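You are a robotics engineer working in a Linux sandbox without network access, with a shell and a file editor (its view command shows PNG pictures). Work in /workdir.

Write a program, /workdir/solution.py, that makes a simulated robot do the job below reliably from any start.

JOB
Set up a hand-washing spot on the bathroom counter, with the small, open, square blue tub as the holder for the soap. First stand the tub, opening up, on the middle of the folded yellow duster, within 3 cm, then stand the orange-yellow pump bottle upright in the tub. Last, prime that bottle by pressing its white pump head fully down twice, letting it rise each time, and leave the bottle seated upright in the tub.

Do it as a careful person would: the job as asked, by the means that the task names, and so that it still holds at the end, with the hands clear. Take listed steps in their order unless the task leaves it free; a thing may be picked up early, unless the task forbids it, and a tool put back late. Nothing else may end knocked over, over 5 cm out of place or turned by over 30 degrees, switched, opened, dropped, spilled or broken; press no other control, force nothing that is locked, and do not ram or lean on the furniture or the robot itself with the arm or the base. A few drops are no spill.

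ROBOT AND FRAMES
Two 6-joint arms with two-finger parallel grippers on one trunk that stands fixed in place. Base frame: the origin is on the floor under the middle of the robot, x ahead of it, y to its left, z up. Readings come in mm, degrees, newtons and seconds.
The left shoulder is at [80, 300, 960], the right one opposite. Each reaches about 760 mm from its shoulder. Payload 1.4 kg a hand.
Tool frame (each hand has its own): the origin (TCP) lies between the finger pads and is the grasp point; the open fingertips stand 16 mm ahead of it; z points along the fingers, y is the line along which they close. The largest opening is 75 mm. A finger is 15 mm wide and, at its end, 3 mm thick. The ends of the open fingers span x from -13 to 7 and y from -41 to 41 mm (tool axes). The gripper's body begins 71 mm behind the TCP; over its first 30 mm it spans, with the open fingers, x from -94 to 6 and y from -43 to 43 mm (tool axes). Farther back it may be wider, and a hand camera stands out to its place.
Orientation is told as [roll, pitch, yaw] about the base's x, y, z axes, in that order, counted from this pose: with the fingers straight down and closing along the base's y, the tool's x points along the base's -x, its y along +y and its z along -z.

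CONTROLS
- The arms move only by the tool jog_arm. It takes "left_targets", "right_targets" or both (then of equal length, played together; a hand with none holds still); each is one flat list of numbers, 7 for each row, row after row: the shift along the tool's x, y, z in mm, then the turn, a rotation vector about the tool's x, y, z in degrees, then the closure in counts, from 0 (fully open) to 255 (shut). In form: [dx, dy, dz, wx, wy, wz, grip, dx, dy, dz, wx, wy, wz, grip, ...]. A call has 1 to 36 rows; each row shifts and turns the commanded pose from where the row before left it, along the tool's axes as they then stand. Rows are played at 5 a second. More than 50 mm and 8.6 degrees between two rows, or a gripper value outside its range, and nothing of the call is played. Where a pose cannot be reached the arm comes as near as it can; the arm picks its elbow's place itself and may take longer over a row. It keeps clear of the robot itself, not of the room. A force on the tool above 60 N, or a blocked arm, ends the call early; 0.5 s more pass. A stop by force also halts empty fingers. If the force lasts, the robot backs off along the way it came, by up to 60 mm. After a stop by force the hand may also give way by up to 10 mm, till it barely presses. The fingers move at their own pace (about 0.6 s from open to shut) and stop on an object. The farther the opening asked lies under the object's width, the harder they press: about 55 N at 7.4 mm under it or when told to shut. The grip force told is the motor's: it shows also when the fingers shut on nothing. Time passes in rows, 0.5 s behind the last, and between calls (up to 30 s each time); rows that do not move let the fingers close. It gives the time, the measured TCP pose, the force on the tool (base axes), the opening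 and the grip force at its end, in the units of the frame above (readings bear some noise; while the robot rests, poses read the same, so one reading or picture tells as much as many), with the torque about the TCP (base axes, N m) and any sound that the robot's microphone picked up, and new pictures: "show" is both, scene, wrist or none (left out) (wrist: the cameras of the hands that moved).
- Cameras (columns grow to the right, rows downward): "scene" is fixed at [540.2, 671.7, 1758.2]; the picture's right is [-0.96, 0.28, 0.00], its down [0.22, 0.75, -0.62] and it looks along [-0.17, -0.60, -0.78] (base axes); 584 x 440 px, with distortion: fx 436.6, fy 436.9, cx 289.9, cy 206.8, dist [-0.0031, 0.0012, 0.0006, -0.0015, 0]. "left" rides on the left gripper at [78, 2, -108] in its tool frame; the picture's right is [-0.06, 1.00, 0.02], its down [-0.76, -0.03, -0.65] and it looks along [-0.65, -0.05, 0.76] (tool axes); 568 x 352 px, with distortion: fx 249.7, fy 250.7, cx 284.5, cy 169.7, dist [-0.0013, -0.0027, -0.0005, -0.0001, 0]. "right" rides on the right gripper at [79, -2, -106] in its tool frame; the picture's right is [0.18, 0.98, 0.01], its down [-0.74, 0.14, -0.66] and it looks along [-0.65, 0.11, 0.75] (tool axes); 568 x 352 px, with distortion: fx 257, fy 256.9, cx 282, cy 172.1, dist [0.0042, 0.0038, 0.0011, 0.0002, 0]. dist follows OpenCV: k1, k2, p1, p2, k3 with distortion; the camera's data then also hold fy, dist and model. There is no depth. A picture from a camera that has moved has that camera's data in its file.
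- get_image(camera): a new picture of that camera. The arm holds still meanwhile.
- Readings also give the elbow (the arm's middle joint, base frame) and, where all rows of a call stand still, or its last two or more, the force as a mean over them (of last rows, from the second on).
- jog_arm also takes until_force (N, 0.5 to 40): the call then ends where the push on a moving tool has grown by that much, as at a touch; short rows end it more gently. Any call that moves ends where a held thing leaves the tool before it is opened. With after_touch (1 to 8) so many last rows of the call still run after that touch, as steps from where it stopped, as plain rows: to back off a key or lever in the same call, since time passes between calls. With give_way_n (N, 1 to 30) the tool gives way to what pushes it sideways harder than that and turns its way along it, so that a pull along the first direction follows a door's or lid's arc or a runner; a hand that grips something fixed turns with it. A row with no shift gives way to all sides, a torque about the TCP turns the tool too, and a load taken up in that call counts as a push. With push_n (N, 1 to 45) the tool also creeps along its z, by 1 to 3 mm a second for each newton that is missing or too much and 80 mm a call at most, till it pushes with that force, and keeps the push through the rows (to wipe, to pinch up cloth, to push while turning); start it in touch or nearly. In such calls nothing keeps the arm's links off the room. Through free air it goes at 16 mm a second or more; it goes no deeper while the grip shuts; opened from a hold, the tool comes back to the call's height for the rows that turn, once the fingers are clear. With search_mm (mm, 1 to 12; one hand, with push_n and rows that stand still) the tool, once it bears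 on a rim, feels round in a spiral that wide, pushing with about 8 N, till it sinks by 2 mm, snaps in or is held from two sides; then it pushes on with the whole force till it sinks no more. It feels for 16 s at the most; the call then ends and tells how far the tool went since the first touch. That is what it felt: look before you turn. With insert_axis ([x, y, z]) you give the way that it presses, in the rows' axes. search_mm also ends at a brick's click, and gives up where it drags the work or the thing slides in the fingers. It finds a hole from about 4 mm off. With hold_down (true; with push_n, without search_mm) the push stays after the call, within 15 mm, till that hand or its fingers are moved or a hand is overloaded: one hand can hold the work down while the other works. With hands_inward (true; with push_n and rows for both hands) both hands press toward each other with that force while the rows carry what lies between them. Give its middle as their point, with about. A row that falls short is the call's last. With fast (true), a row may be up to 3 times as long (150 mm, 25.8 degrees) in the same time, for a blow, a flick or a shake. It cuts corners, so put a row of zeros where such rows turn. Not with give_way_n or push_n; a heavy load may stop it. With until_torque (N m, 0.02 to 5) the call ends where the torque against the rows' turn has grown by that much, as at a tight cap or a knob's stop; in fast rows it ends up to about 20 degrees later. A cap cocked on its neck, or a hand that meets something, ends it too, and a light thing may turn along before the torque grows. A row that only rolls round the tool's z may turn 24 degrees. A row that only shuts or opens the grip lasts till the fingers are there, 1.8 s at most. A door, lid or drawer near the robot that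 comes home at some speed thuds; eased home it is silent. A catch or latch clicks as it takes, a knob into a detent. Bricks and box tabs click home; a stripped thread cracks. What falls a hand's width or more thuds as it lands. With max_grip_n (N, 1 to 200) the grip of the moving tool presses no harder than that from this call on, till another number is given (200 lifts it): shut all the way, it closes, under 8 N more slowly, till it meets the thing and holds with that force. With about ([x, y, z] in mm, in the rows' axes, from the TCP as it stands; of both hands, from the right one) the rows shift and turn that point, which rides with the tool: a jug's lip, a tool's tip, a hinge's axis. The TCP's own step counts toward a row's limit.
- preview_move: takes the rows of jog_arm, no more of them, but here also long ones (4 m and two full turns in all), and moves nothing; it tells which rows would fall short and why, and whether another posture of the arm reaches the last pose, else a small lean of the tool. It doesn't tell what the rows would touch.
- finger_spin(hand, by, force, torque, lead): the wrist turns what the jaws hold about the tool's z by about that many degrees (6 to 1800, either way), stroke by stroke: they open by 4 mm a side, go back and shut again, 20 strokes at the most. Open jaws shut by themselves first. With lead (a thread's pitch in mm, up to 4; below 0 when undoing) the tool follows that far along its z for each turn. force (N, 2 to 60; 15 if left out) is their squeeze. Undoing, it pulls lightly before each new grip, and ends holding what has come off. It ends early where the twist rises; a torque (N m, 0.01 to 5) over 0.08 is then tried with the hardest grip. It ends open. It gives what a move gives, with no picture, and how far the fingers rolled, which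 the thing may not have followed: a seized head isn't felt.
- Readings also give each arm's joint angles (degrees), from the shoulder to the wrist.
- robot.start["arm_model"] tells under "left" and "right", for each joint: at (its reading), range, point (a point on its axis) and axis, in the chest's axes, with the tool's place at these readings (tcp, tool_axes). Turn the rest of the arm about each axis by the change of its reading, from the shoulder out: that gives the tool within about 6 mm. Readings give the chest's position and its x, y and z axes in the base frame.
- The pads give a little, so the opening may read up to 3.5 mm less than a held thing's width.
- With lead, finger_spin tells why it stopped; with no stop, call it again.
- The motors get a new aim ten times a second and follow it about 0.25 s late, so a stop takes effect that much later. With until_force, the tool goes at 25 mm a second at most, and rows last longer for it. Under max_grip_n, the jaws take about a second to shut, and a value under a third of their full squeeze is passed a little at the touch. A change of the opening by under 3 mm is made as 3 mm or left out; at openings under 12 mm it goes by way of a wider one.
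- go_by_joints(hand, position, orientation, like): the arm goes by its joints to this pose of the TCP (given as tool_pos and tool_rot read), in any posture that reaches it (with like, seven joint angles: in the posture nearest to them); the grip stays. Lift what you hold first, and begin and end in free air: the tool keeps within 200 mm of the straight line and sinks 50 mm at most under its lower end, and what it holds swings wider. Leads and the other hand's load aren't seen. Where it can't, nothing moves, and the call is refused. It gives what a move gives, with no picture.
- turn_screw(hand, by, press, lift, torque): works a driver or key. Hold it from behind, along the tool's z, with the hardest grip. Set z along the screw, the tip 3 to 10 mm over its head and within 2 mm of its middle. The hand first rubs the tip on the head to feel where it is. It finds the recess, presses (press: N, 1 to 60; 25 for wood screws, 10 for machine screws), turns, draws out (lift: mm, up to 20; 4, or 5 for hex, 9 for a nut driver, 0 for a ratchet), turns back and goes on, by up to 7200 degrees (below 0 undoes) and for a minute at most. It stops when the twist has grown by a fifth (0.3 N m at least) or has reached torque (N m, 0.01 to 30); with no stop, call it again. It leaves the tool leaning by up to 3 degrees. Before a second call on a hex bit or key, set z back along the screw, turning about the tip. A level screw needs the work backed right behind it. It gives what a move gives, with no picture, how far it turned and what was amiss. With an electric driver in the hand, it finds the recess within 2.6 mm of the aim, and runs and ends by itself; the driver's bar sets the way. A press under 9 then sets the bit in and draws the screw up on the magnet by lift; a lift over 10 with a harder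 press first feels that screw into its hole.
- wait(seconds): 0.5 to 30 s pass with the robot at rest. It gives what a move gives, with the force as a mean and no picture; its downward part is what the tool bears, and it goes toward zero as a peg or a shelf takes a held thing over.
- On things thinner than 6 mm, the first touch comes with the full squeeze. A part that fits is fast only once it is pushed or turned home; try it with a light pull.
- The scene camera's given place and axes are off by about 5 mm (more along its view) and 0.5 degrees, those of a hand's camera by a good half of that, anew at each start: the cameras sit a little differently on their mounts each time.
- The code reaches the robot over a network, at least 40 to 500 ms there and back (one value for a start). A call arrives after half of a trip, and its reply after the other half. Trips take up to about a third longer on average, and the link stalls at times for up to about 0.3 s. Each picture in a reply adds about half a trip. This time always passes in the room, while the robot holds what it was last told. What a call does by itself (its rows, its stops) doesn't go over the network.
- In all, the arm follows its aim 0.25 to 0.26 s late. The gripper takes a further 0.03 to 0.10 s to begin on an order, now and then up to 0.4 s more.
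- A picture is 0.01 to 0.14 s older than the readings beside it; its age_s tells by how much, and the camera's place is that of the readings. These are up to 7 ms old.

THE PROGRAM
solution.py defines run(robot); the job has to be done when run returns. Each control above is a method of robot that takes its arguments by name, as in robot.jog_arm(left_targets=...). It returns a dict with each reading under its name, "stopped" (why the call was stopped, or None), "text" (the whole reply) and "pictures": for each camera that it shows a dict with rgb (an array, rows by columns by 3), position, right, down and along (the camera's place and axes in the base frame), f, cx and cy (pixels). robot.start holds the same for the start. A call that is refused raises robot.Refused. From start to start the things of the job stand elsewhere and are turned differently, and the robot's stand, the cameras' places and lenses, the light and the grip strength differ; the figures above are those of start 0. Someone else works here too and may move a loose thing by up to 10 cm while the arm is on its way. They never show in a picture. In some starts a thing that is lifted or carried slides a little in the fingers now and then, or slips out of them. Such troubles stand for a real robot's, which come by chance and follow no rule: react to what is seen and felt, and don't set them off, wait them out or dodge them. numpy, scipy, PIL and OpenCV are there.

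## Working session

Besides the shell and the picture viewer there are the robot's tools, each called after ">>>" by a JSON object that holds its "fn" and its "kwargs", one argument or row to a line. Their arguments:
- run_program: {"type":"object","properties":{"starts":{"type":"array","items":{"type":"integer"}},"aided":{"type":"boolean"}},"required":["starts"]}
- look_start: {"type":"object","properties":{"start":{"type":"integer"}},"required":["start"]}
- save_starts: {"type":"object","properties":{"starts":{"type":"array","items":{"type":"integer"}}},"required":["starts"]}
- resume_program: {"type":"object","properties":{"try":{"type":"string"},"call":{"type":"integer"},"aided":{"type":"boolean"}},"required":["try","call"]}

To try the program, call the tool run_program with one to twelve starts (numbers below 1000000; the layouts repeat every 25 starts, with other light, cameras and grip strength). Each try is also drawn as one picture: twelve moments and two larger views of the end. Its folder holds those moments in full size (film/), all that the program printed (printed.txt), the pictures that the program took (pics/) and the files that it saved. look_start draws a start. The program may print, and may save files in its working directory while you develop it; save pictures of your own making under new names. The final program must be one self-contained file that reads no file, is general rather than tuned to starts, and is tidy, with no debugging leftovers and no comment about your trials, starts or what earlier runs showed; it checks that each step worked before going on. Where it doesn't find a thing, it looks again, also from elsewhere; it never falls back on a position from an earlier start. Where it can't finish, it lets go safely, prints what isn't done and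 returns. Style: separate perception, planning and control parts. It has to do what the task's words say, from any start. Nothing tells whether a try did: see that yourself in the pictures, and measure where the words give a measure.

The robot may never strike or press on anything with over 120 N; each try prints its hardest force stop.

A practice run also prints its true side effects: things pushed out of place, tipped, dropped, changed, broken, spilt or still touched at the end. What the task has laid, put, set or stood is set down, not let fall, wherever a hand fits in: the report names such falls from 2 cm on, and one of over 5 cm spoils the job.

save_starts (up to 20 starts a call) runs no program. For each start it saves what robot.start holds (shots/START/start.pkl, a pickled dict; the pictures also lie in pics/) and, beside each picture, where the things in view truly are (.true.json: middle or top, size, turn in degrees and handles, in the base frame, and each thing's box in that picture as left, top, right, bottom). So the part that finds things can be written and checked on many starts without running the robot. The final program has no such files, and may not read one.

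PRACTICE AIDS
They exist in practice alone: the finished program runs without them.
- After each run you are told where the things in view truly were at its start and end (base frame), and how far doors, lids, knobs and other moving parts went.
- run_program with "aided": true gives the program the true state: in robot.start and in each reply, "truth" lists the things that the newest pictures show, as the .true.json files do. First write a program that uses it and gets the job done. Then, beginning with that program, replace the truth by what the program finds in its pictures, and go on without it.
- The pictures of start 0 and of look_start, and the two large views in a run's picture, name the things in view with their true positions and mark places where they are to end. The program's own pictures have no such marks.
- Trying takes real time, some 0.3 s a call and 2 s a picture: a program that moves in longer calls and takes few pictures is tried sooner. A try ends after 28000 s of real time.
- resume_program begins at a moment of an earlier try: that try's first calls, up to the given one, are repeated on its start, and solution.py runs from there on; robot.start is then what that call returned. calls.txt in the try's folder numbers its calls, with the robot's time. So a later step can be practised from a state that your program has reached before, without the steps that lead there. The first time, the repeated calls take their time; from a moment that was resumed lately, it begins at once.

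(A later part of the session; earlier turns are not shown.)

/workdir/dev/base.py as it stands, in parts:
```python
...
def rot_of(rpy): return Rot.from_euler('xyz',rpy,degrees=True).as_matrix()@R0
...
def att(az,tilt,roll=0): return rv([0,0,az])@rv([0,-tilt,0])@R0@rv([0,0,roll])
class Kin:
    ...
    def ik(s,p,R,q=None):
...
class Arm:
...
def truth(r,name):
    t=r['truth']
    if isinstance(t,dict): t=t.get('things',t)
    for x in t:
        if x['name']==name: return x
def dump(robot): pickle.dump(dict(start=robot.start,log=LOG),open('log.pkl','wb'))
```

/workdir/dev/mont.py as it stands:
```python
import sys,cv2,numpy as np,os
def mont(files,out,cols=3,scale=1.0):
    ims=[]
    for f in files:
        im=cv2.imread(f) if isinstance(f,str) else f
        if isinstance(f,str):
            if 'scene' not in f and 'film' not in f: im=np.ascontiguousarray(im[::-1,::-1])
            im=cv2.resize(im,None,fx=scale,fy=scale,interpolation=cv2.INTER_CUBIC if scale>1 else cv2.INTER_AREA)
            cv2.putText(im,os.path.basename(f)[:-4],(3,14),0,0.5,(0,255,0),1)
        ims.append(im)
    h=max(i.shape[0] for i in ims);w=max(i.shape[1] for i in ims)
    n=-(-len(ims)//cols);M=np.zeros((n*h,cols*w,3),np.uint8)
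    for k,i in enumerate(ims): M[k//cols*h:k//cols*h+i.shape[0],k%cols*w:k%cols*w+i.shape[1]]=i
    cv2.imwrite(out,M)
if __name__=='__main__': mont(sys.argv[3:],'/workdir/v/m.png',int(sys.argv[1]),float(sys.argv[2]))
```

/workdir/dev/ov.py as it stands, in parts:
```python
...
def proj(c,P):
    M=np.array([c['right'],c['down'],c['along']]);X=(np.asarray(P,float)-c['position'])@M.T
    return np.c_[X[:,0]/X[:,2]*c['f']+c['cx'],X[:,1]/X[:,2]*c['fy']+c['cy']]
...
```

View /workdir/v/m.png

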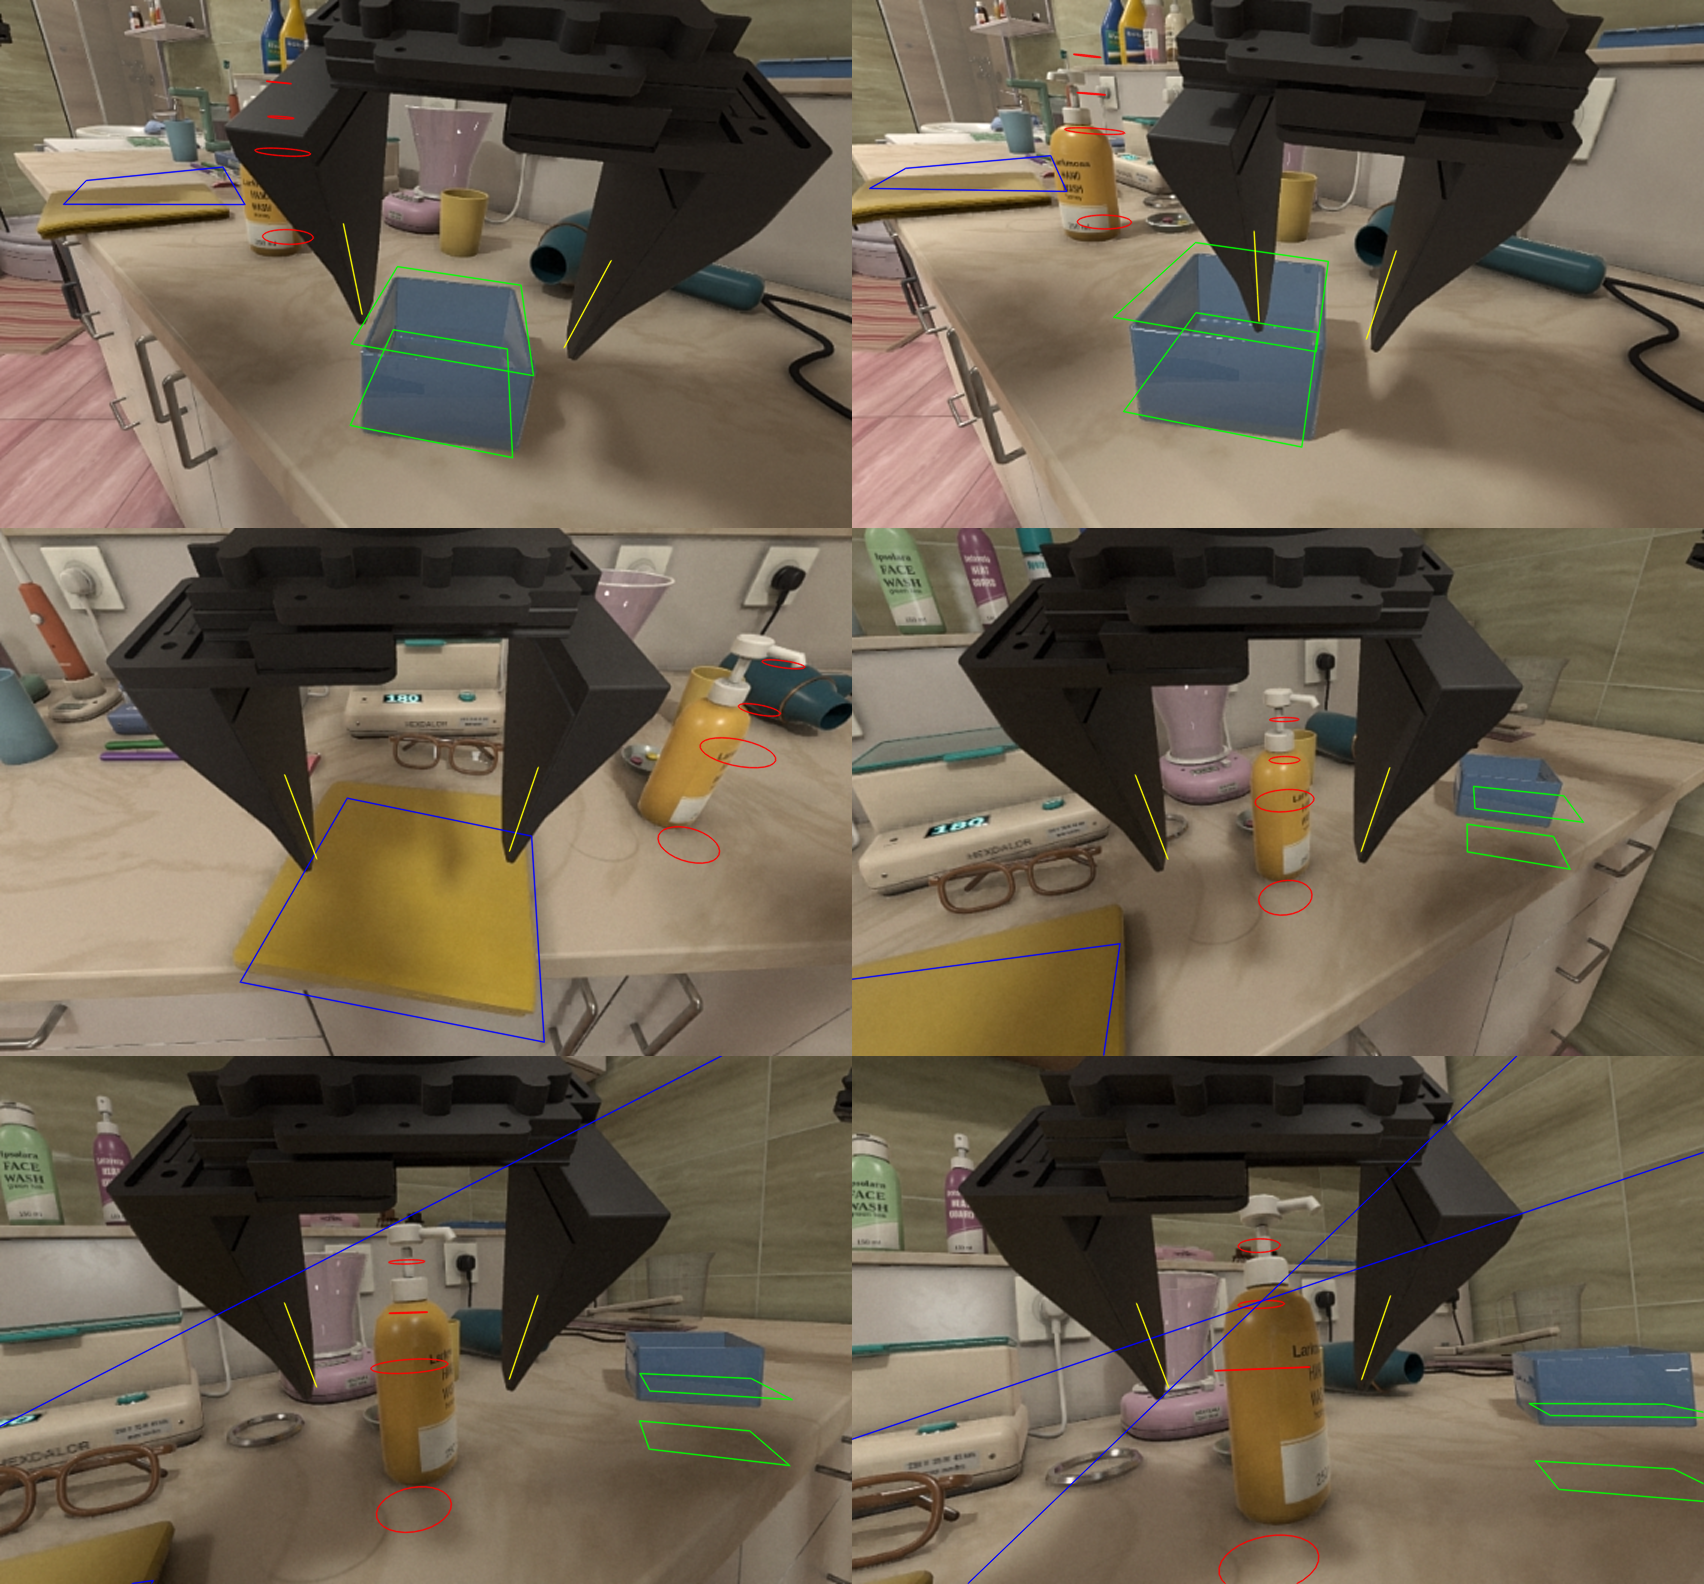

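```bash
cd /workdir/dev; cat > col.py <<'E'
import pickle,json,cv2,numpy as np
from base import *
from ov import proj
np.set_printoptions(precision=2,suppress=True,linewidth=200)
for i in range(15):
    s=pickle.load(open(f'../shots/{i}/start.pkl','rb'))
    o=f'{i} '
    for k in('left','right'):
        c=s['pictures'][k];R=rot_of(s[k+'_tool_rot']);o+=f"{c['f']} {c['model']} {c['dist'][0]} {np.round(R.T@(c['position']-s[k+'_tool_pos']))} {R.T@c['along']} {s[k+'_tool_rot']} "
    print(o,s['pictures']['scene']['dist'][0])
for i in range(15):
    s=pickle.load(open(f'../shots/{i}/start.pkl','rb'));c=s['pictures']['scene']
    T={x['name']:x for x in json.load(open(f'../shots/{i}/pics/000_scene.true.json'))['things']}
    L=np.log(cv2.GaussianBlur(c['rgb'].astype(np.float32),(0,0),1)+8)
    F=np.dstack([L[...,0]-L[...,1],L[...,2]-L[...,1],L[...,1]])
    z=T['detergent cup']['foot_top_z'][0]
    g=np.array([[x,y,z] for x in range(450,700,10) for y in range(-400,400,10)]);u=np.round(proj(c,g)).astype(int)
    u=u[(u[:,0]>=0)&(u[:,0]<584)&(u[:,1]>=0)&(u[:,1]<440)];ref=np.median(F[u[:,1],u[:,0]],0)
    o=f'{i} ref {ref} med {np.median(F.reshape(-1,3),0)-ref}'
    for n in('detergent cup','hand wash pump bottle','folded duster','rinsing cup'):
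        if n in T:
            u=np.round(proj(c,[np.array(T[n]['centre'])+([0,0,15] if 'bott' in n else [40,0,0] if 'dust' in n else 0)])).astype(int)[0]
            if u[1]<437:o+=f' {n[:3]} {np.median(F[u[1]-3:u[1]+4,u[0]-3:u[0]+4].reshape(-1,3),0)-ref}'
    print(o)
E
python3 col.py; python3 -c "
import cv2,numpy as np
a=cv2.imread('/workdir/runs/002_start0/pics/015_left.png')[::-1,::-1][80:320,230:340]
b=cv2.imread('/workdir/runs/002_start0/pics/009_right.png')[::-1,::-1][45:165,125:190]
c=cv2.imread('/workdir/runs/002_start0/pics/009_right.png')[::-1,::-1][90:210,0:125]
cv2.imwrite('/workdir/v/m.png',np.hstack([cv2.resize(a,None,fx=4,fy=4,interpolation=2),cv2.resize(b,None,fx=8,fy=8,interpolation=2),cv2.resize(c,(750,960),interpolation=2)]))"
```

```text
0 249.7 radial -0.0013 [  78.    2. -108.] [-0.65 -0.05  0.76] [0.5, -0.6, -0.5] 257.0 radial 0.0042 [  78.   -2. -105.] [-0.65  0.11  0.75] [0.4, -0.1, 0.0]  -0.0031
1 238.7 radial 0.0346 [  87.    6. -111.] [-0.58 -0.04  0.81] [0.4, 0.1, -0.4] 236.1 radial 0.0176 [  81.  -13. -108.] [-0.55  0.01  0.83] [0.1, -0.1, 0.7]  -0.0482
2 276.0 radial -0.0069 [  86.   13. -112.] [-0.65 -0.11  0.75] [0.3, 0.7, -0.5] 246.0 radial -0.0199 [  83.  -11. -107.] [-0.56  0.05  0.83] [-0.4, -0.3, 0.0]  -0.0079
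3 264.2 radial -0.0111 [  86.   12. -113.] [-0.59 -0.03  0.81] [0.0, -0.4, -0.5] 288.6 radial -0.0136 [  83.  -12. -110.] [-0.57  0.06  0.82] [0.6, -0.5, 0.2]  0.0183
4 239.5 radial -0.0238 [  86.    9. -111.] [-0.59 -0.08  0.8 ] [0.3, 0.9, -0.4] 279.3 radial -0.0149 [  86.  -13. -109.] [-0.54  0.02  0.84] [0.3, 0.1, -0.1]  -0.0436
5 234.2 radial -0.012 [  79.    2. -107.] [-0.58 -0.06  0.81] [0.2, -0.5, 0.4] 271.2 radial -0.0081 [  83.   -7. -104.] [-0.55  0.08  0.83] [-0.3, 0.0, 0.1]  -0.0029
6 258.4 radial 0.0397 [  79.    2. -107.] [-0.64 -0.05  0.76] [-0.4, -0.1, -0.6] 236.8 radial 0.021 [  78.  -10. -106.] [-0.62  0.03  0.79] [0.4, -1.0, 0.6]  -0.028
7 245.2 radial 0.0317 [  81.    4. -111.] [-0.54 -0.05  0.84] [0.2, 0.0, -0.1] 222.6 radial 0.0293 [  85.   -4. -109.] [-0.57  0.03  0.82] [-0.4, -0.1, 0.4]  -0.0324
8 257.9 radial -0.0169 [  87.    9. -111.] [-0.57 -0.07  0.82] [0.2, -0.4, 0.1] 246.1 radial 0.0471 [  80.   -7. -107.] [-0.64  0.08  0.76] [-0.6, -0.3, -0.1]  0.0132
9 211.5 radial 0.0446 [  84.   11. -110.] [-0.57 -0.13  0.81] [0.4, 0.0, 0.1] 262.0 radial -0.0059 [  75.   -8. -103.] [-0.58  0.01  0.81] [0.4, -0.2, 0.0]  0.0185
10 264.4 radial 0.0444 [  83.   10. -109.] [-0.65 -0.01  0.76] [-0.4, 0.2, 0.1] 229.3 radial 0.0054 [  81.   -2. -110.] [-0.68  0.02  0.73] [-0.5, -0.1, -0.2]  0.0131
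11 262.8 radial 0.049 [  79.   10. -106.] [-0.63 -0.08  0.77] [0.4, 0.1, -0.1] 229.9 radial 0.048 [  81.   -2. -104.] [-0.63 -0.    0.78] [-0.3, -0.1, 0.6]  -0.0505
12 255.1 radial -0.0169 [  88.    4. -110.] [-0.6  -0.04  0.8 ] [0.4, -0.3, -0.7] 267.3 radial -0.0095 [  84.  -12. -105.] [-0.59  0.04  0.8 ] [0.3, -0.6, 0.2]  0.0183
13 237.8 radial 0.006 [  90.    4. -112.] [-0.63 -0.09  0.77] [-0.4, -0.4, -0.4] 230.3 radial 0.0475 [  83.   -7. -106.] [-0.6   0.04  0.8 ] [0.3, 0.1, 0.4]  -0.0357
14 269.2 radial 0.0401 [  80.   12. -111.] [-0.61 -0.1   0.78] [-0.3, 0.1, 0.4] 215.2 radial 0.0433 [  86.   -3. -110.] [-0.64  0.03  0.77] [-0.3, -0.3, 0.1]  -0.0323
0 ref [ 0.16 -0.08  5.  ] med [-0.01  0.06 -0.15] det [-0.24  0.27 -0.34] han [ 0.19 -0.57 -0.17] fol [ 0.14 -0.83 -0.35] rin [ 0.11 -0.41 -0.19]
1 ref [ 0.13 -0.22  4.91] med [-0.    0.06 -0.17] det [-0.26  0.29 -0.36] han [ 0.15 -0.49 -0.04] fol [ 0.07 -0.75 -0.28] rin [ 0.11 -0.38 -0.55]
2 ref [ 0.14 -0.1   4.86] med [-0.02  0.03 -0.11] det [-0.31  0.3  -0.25] han [ 0.17 -0.57  0.1 ] fol [ 0.06 -0.78  0.18] rin [ 0.08 -0.57  0.06]
3 ref [ 0.18 -0.18  4.73] med [-0.01  0.05 -0.14] det [-0.3   0.24 -0.26] han [ 0.17 -0.3  -0.11] fol [ 0.12 -0.68 -0.23]
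4 ref [ 0.18 -0.2   4.9 ] med [-0.02  0.05 -0.09] det [-0.27  0.26 -0.32] han [ 0.22 -0.38 -0.06] fol [ 0.07 -0.57  0.07] rin [ 0.09 -0.47 -0.07]
5 ref [ 0.13 -0.11  4.83] med [-0.02  0.02 -0.07] det [-0.26  0.22 -0.13] han [ 0.14 -0.46  0.12] fol [ 0.14 -0.7  -0.25] rin [ 0.09 -0.35  0.17]
6 ref [ 0.05 -0.17  4.82] med [-0.01  0.05 -0.21] det [-0.3   0.31 -0.34] han [ 0.21 -0.46 -0.13] fol [ 0.1  -0.94  0.12] rin [ 0.12 -0.45 -0.3 ]
7 ref [ 0.09 -0.07  4.87] med [ 0.02  0.   -0.33] det [-0.23  0.23 -0.45] han [ 0.23 -0.4  -0.59] fol [ 0.08 -0.79 -0.  ]
8 ref [ 0.18 -0.11  4.81] med [-0.01  0.08 -0.14] det [-0.28  0.3  -0.26] han [ 0.19 -0.65  0.07] fol [ 0.13 -0.78 -0.18] rin [-0.05  0.09  0.31]
9 ref [ 0.15 -0.2   4.89] med [-0.01  0.03 -0.18] det [-0.32  0.29 -0.29] han [ 0.11 -0.35 -0.03] fol [ 0.05 -0.75  0.1 ]
10 ref [ 0.14 -0.19  5.06] med [-0.    0.07 -0.21] det [-0.32  0.28 -0.36] han [ 0.21 -0.48 -0.18] fol [ 0.05 -0.84  0.06]
11 ref [ 0.09 -0.16  4.9 ] med [-0.    0.05 -0.28] det [-0.24  0.24 -0.29] han [ 0.2  -0.32 -0.05] fol [ 0.12 -0.78 -0.27] rin [ 0.1  -0.38 -0.01]
12 ref [ 0.19 -0.12  4.87] med [-0.02  0.06 -0.25] det [-0.28  0.3  -0.39] han [ 0.18 -0.47 -0.01] fol [ 0.11 -0.84  0.05] rin [ 0.1  -0.51 -0.1 ]
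13 ref [ 0.19 -0.12  4.83] med [-0.02  0.09 -0.22] det [-0.3   0.31 -0.26] han [ 0.25 -0.38 -0.3 ] fol [ 0.06 -0.71  0.07] rin [ 0.12 -0.56 -0.17]
14 ref [ 0.23 -0.06  4.67] med [-0.02  0.03 -0.03] det [-0.27  0.26 -0.17] han [ 0.15 -0.5   0.15] fol [ 0.08 -0.71 -0.16] rin [ 0.08 -0.48  0.08]
```

View /workdir/v/m.png

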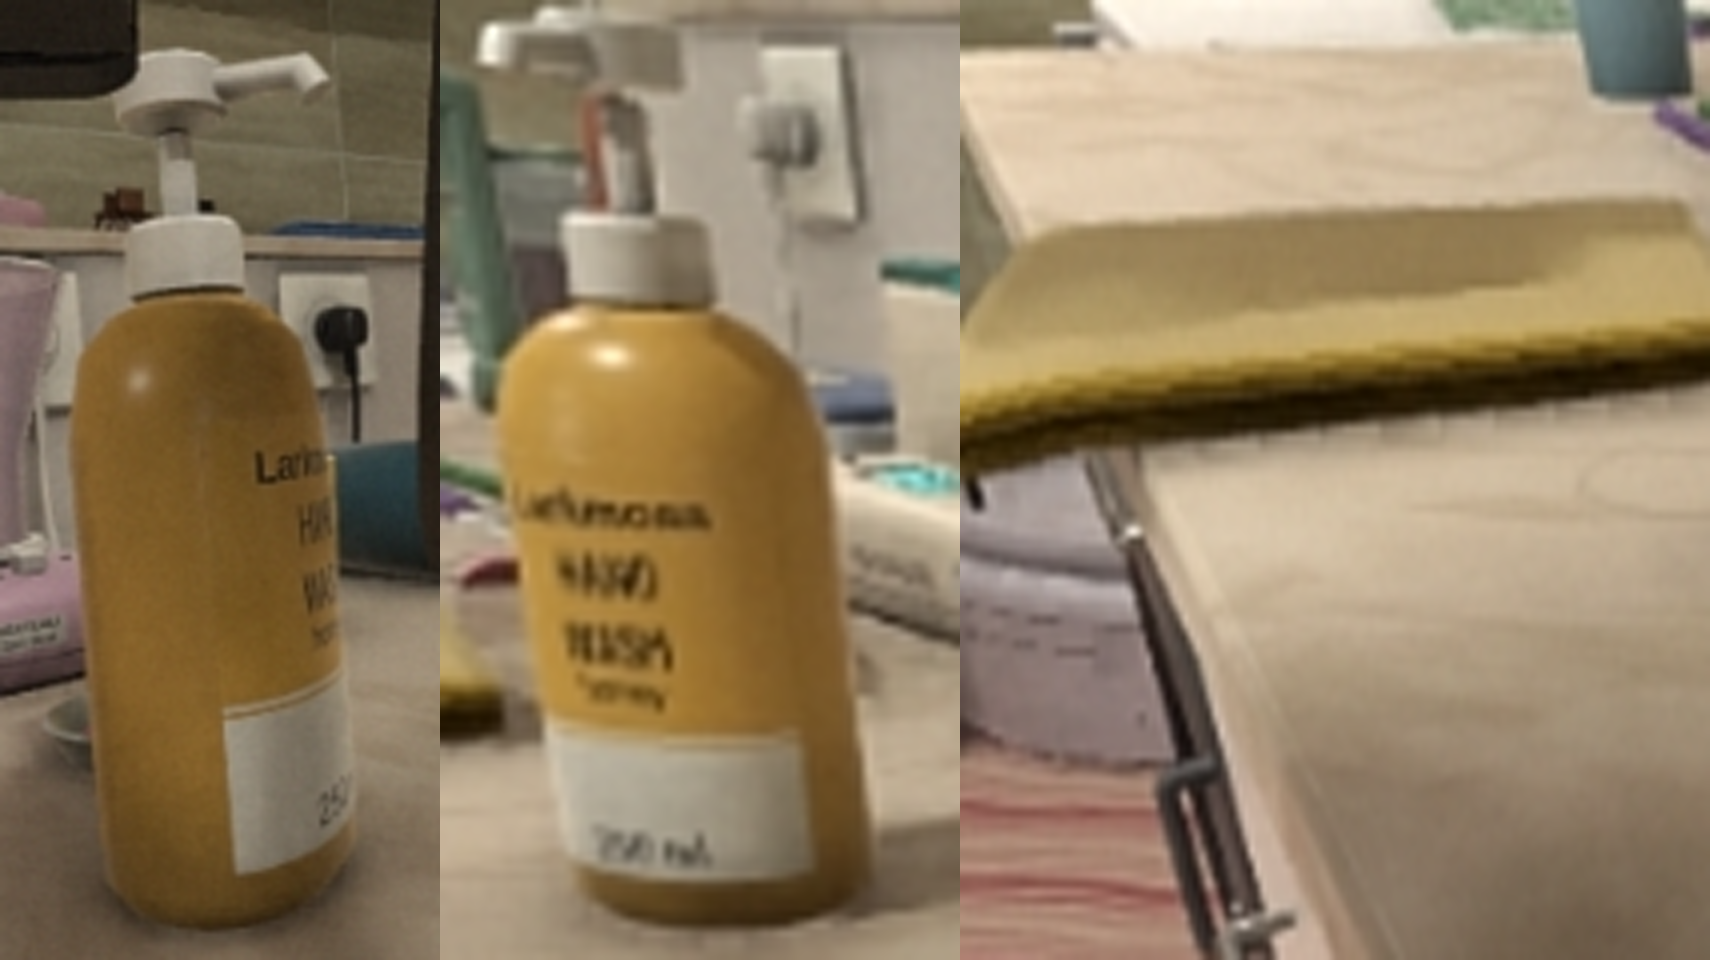

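```bash
cd /workdir/dev; cat > e2.py <<'E'
def run(robot):
    try: main(robot)
    finally: dump(robot)
def main(robot):
    S=robot.start
    A={s:Arm(robot,s) for s in('left','right')};K={s:Kin(S,s) for s in A}
    tub=truth(S,'detergent cup');bot=truth(S,'hand wash pump bottle');dus=truth(S,'folded duster');z0=tub['foot_top_z'][0]
    def azi(s,p): return np.degrees(np.arctan2(p[1]-K[s].pt[0][1],p[0]-60))
    def U(a): return np.array([np.cos(np.radians(a)),np.sin(np.radians(a)),0])
    def go(s,p,az,tilt,**kw):
        for t in range(tilt,95,5):
            q,e=K[s].ik(np.array(p,float),att(az,t))
            if e<1 and q[2]>30 and q[3]<84: return A[s].go(p,att(az,t),hold=1,**kw)
        print('unreachable',s,p)
    def park(s,**kw):
        y=K[s].pt[0][1];go(s,[270,y*0.9,1050],-np.sign(y)*10,25,tag='park',**kw)
    for s in A:
        A[s].go(A[s].cp+[0,0,90],tag='up');park(s,show='wrist' if s=='left' else 'both')
    c=np.array([*tub['centre'][:2],z0]);a=azi('right',c);w=a+(tub['yaw']-a+45)%90-45
    go('right',c-110*U(a)+[0,0,150],a,20,tag='tub',show='wrist')
    go('right',c-40*U(w)+45*U(w+90)+[0,0,110],w,30,tag='tub',show='wrist')
    park('right')
    d=np.array([*dus['centre'][:2],z0]);a=azi('left',d)
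    go('left',d-90*U(a)+[0,0,190],a,15,tag='duster',show='wrist')
    b=np.array([*bot['centre'][:2],z0]);a=azi('left',b)
    go('left',b-170*U(a)+[0,0,150],a,35,tag='bottle',show='wrist')
    go('left',b-90*U(a)+[0,0,110],a,55,tag='bottle',show='wrist')
    go('left',b-170*U(a)+[0,0,150],a,45,tag='back')
    park('left')
    if abs(tub['centre'][0]-473)+abs(tub['centre'][1]+276)<1:
        go('left',[400,100,1100],0,90,tag='pose')
        go('right',[330,-60,1100],90,50,tag='side',show='both')
        A['left'].go(g=255,hold=4,show='wrist');A['right'].go(show='wrist')
E
cat base.py e2.py > ../solution.py
```

```text
(no output)
```

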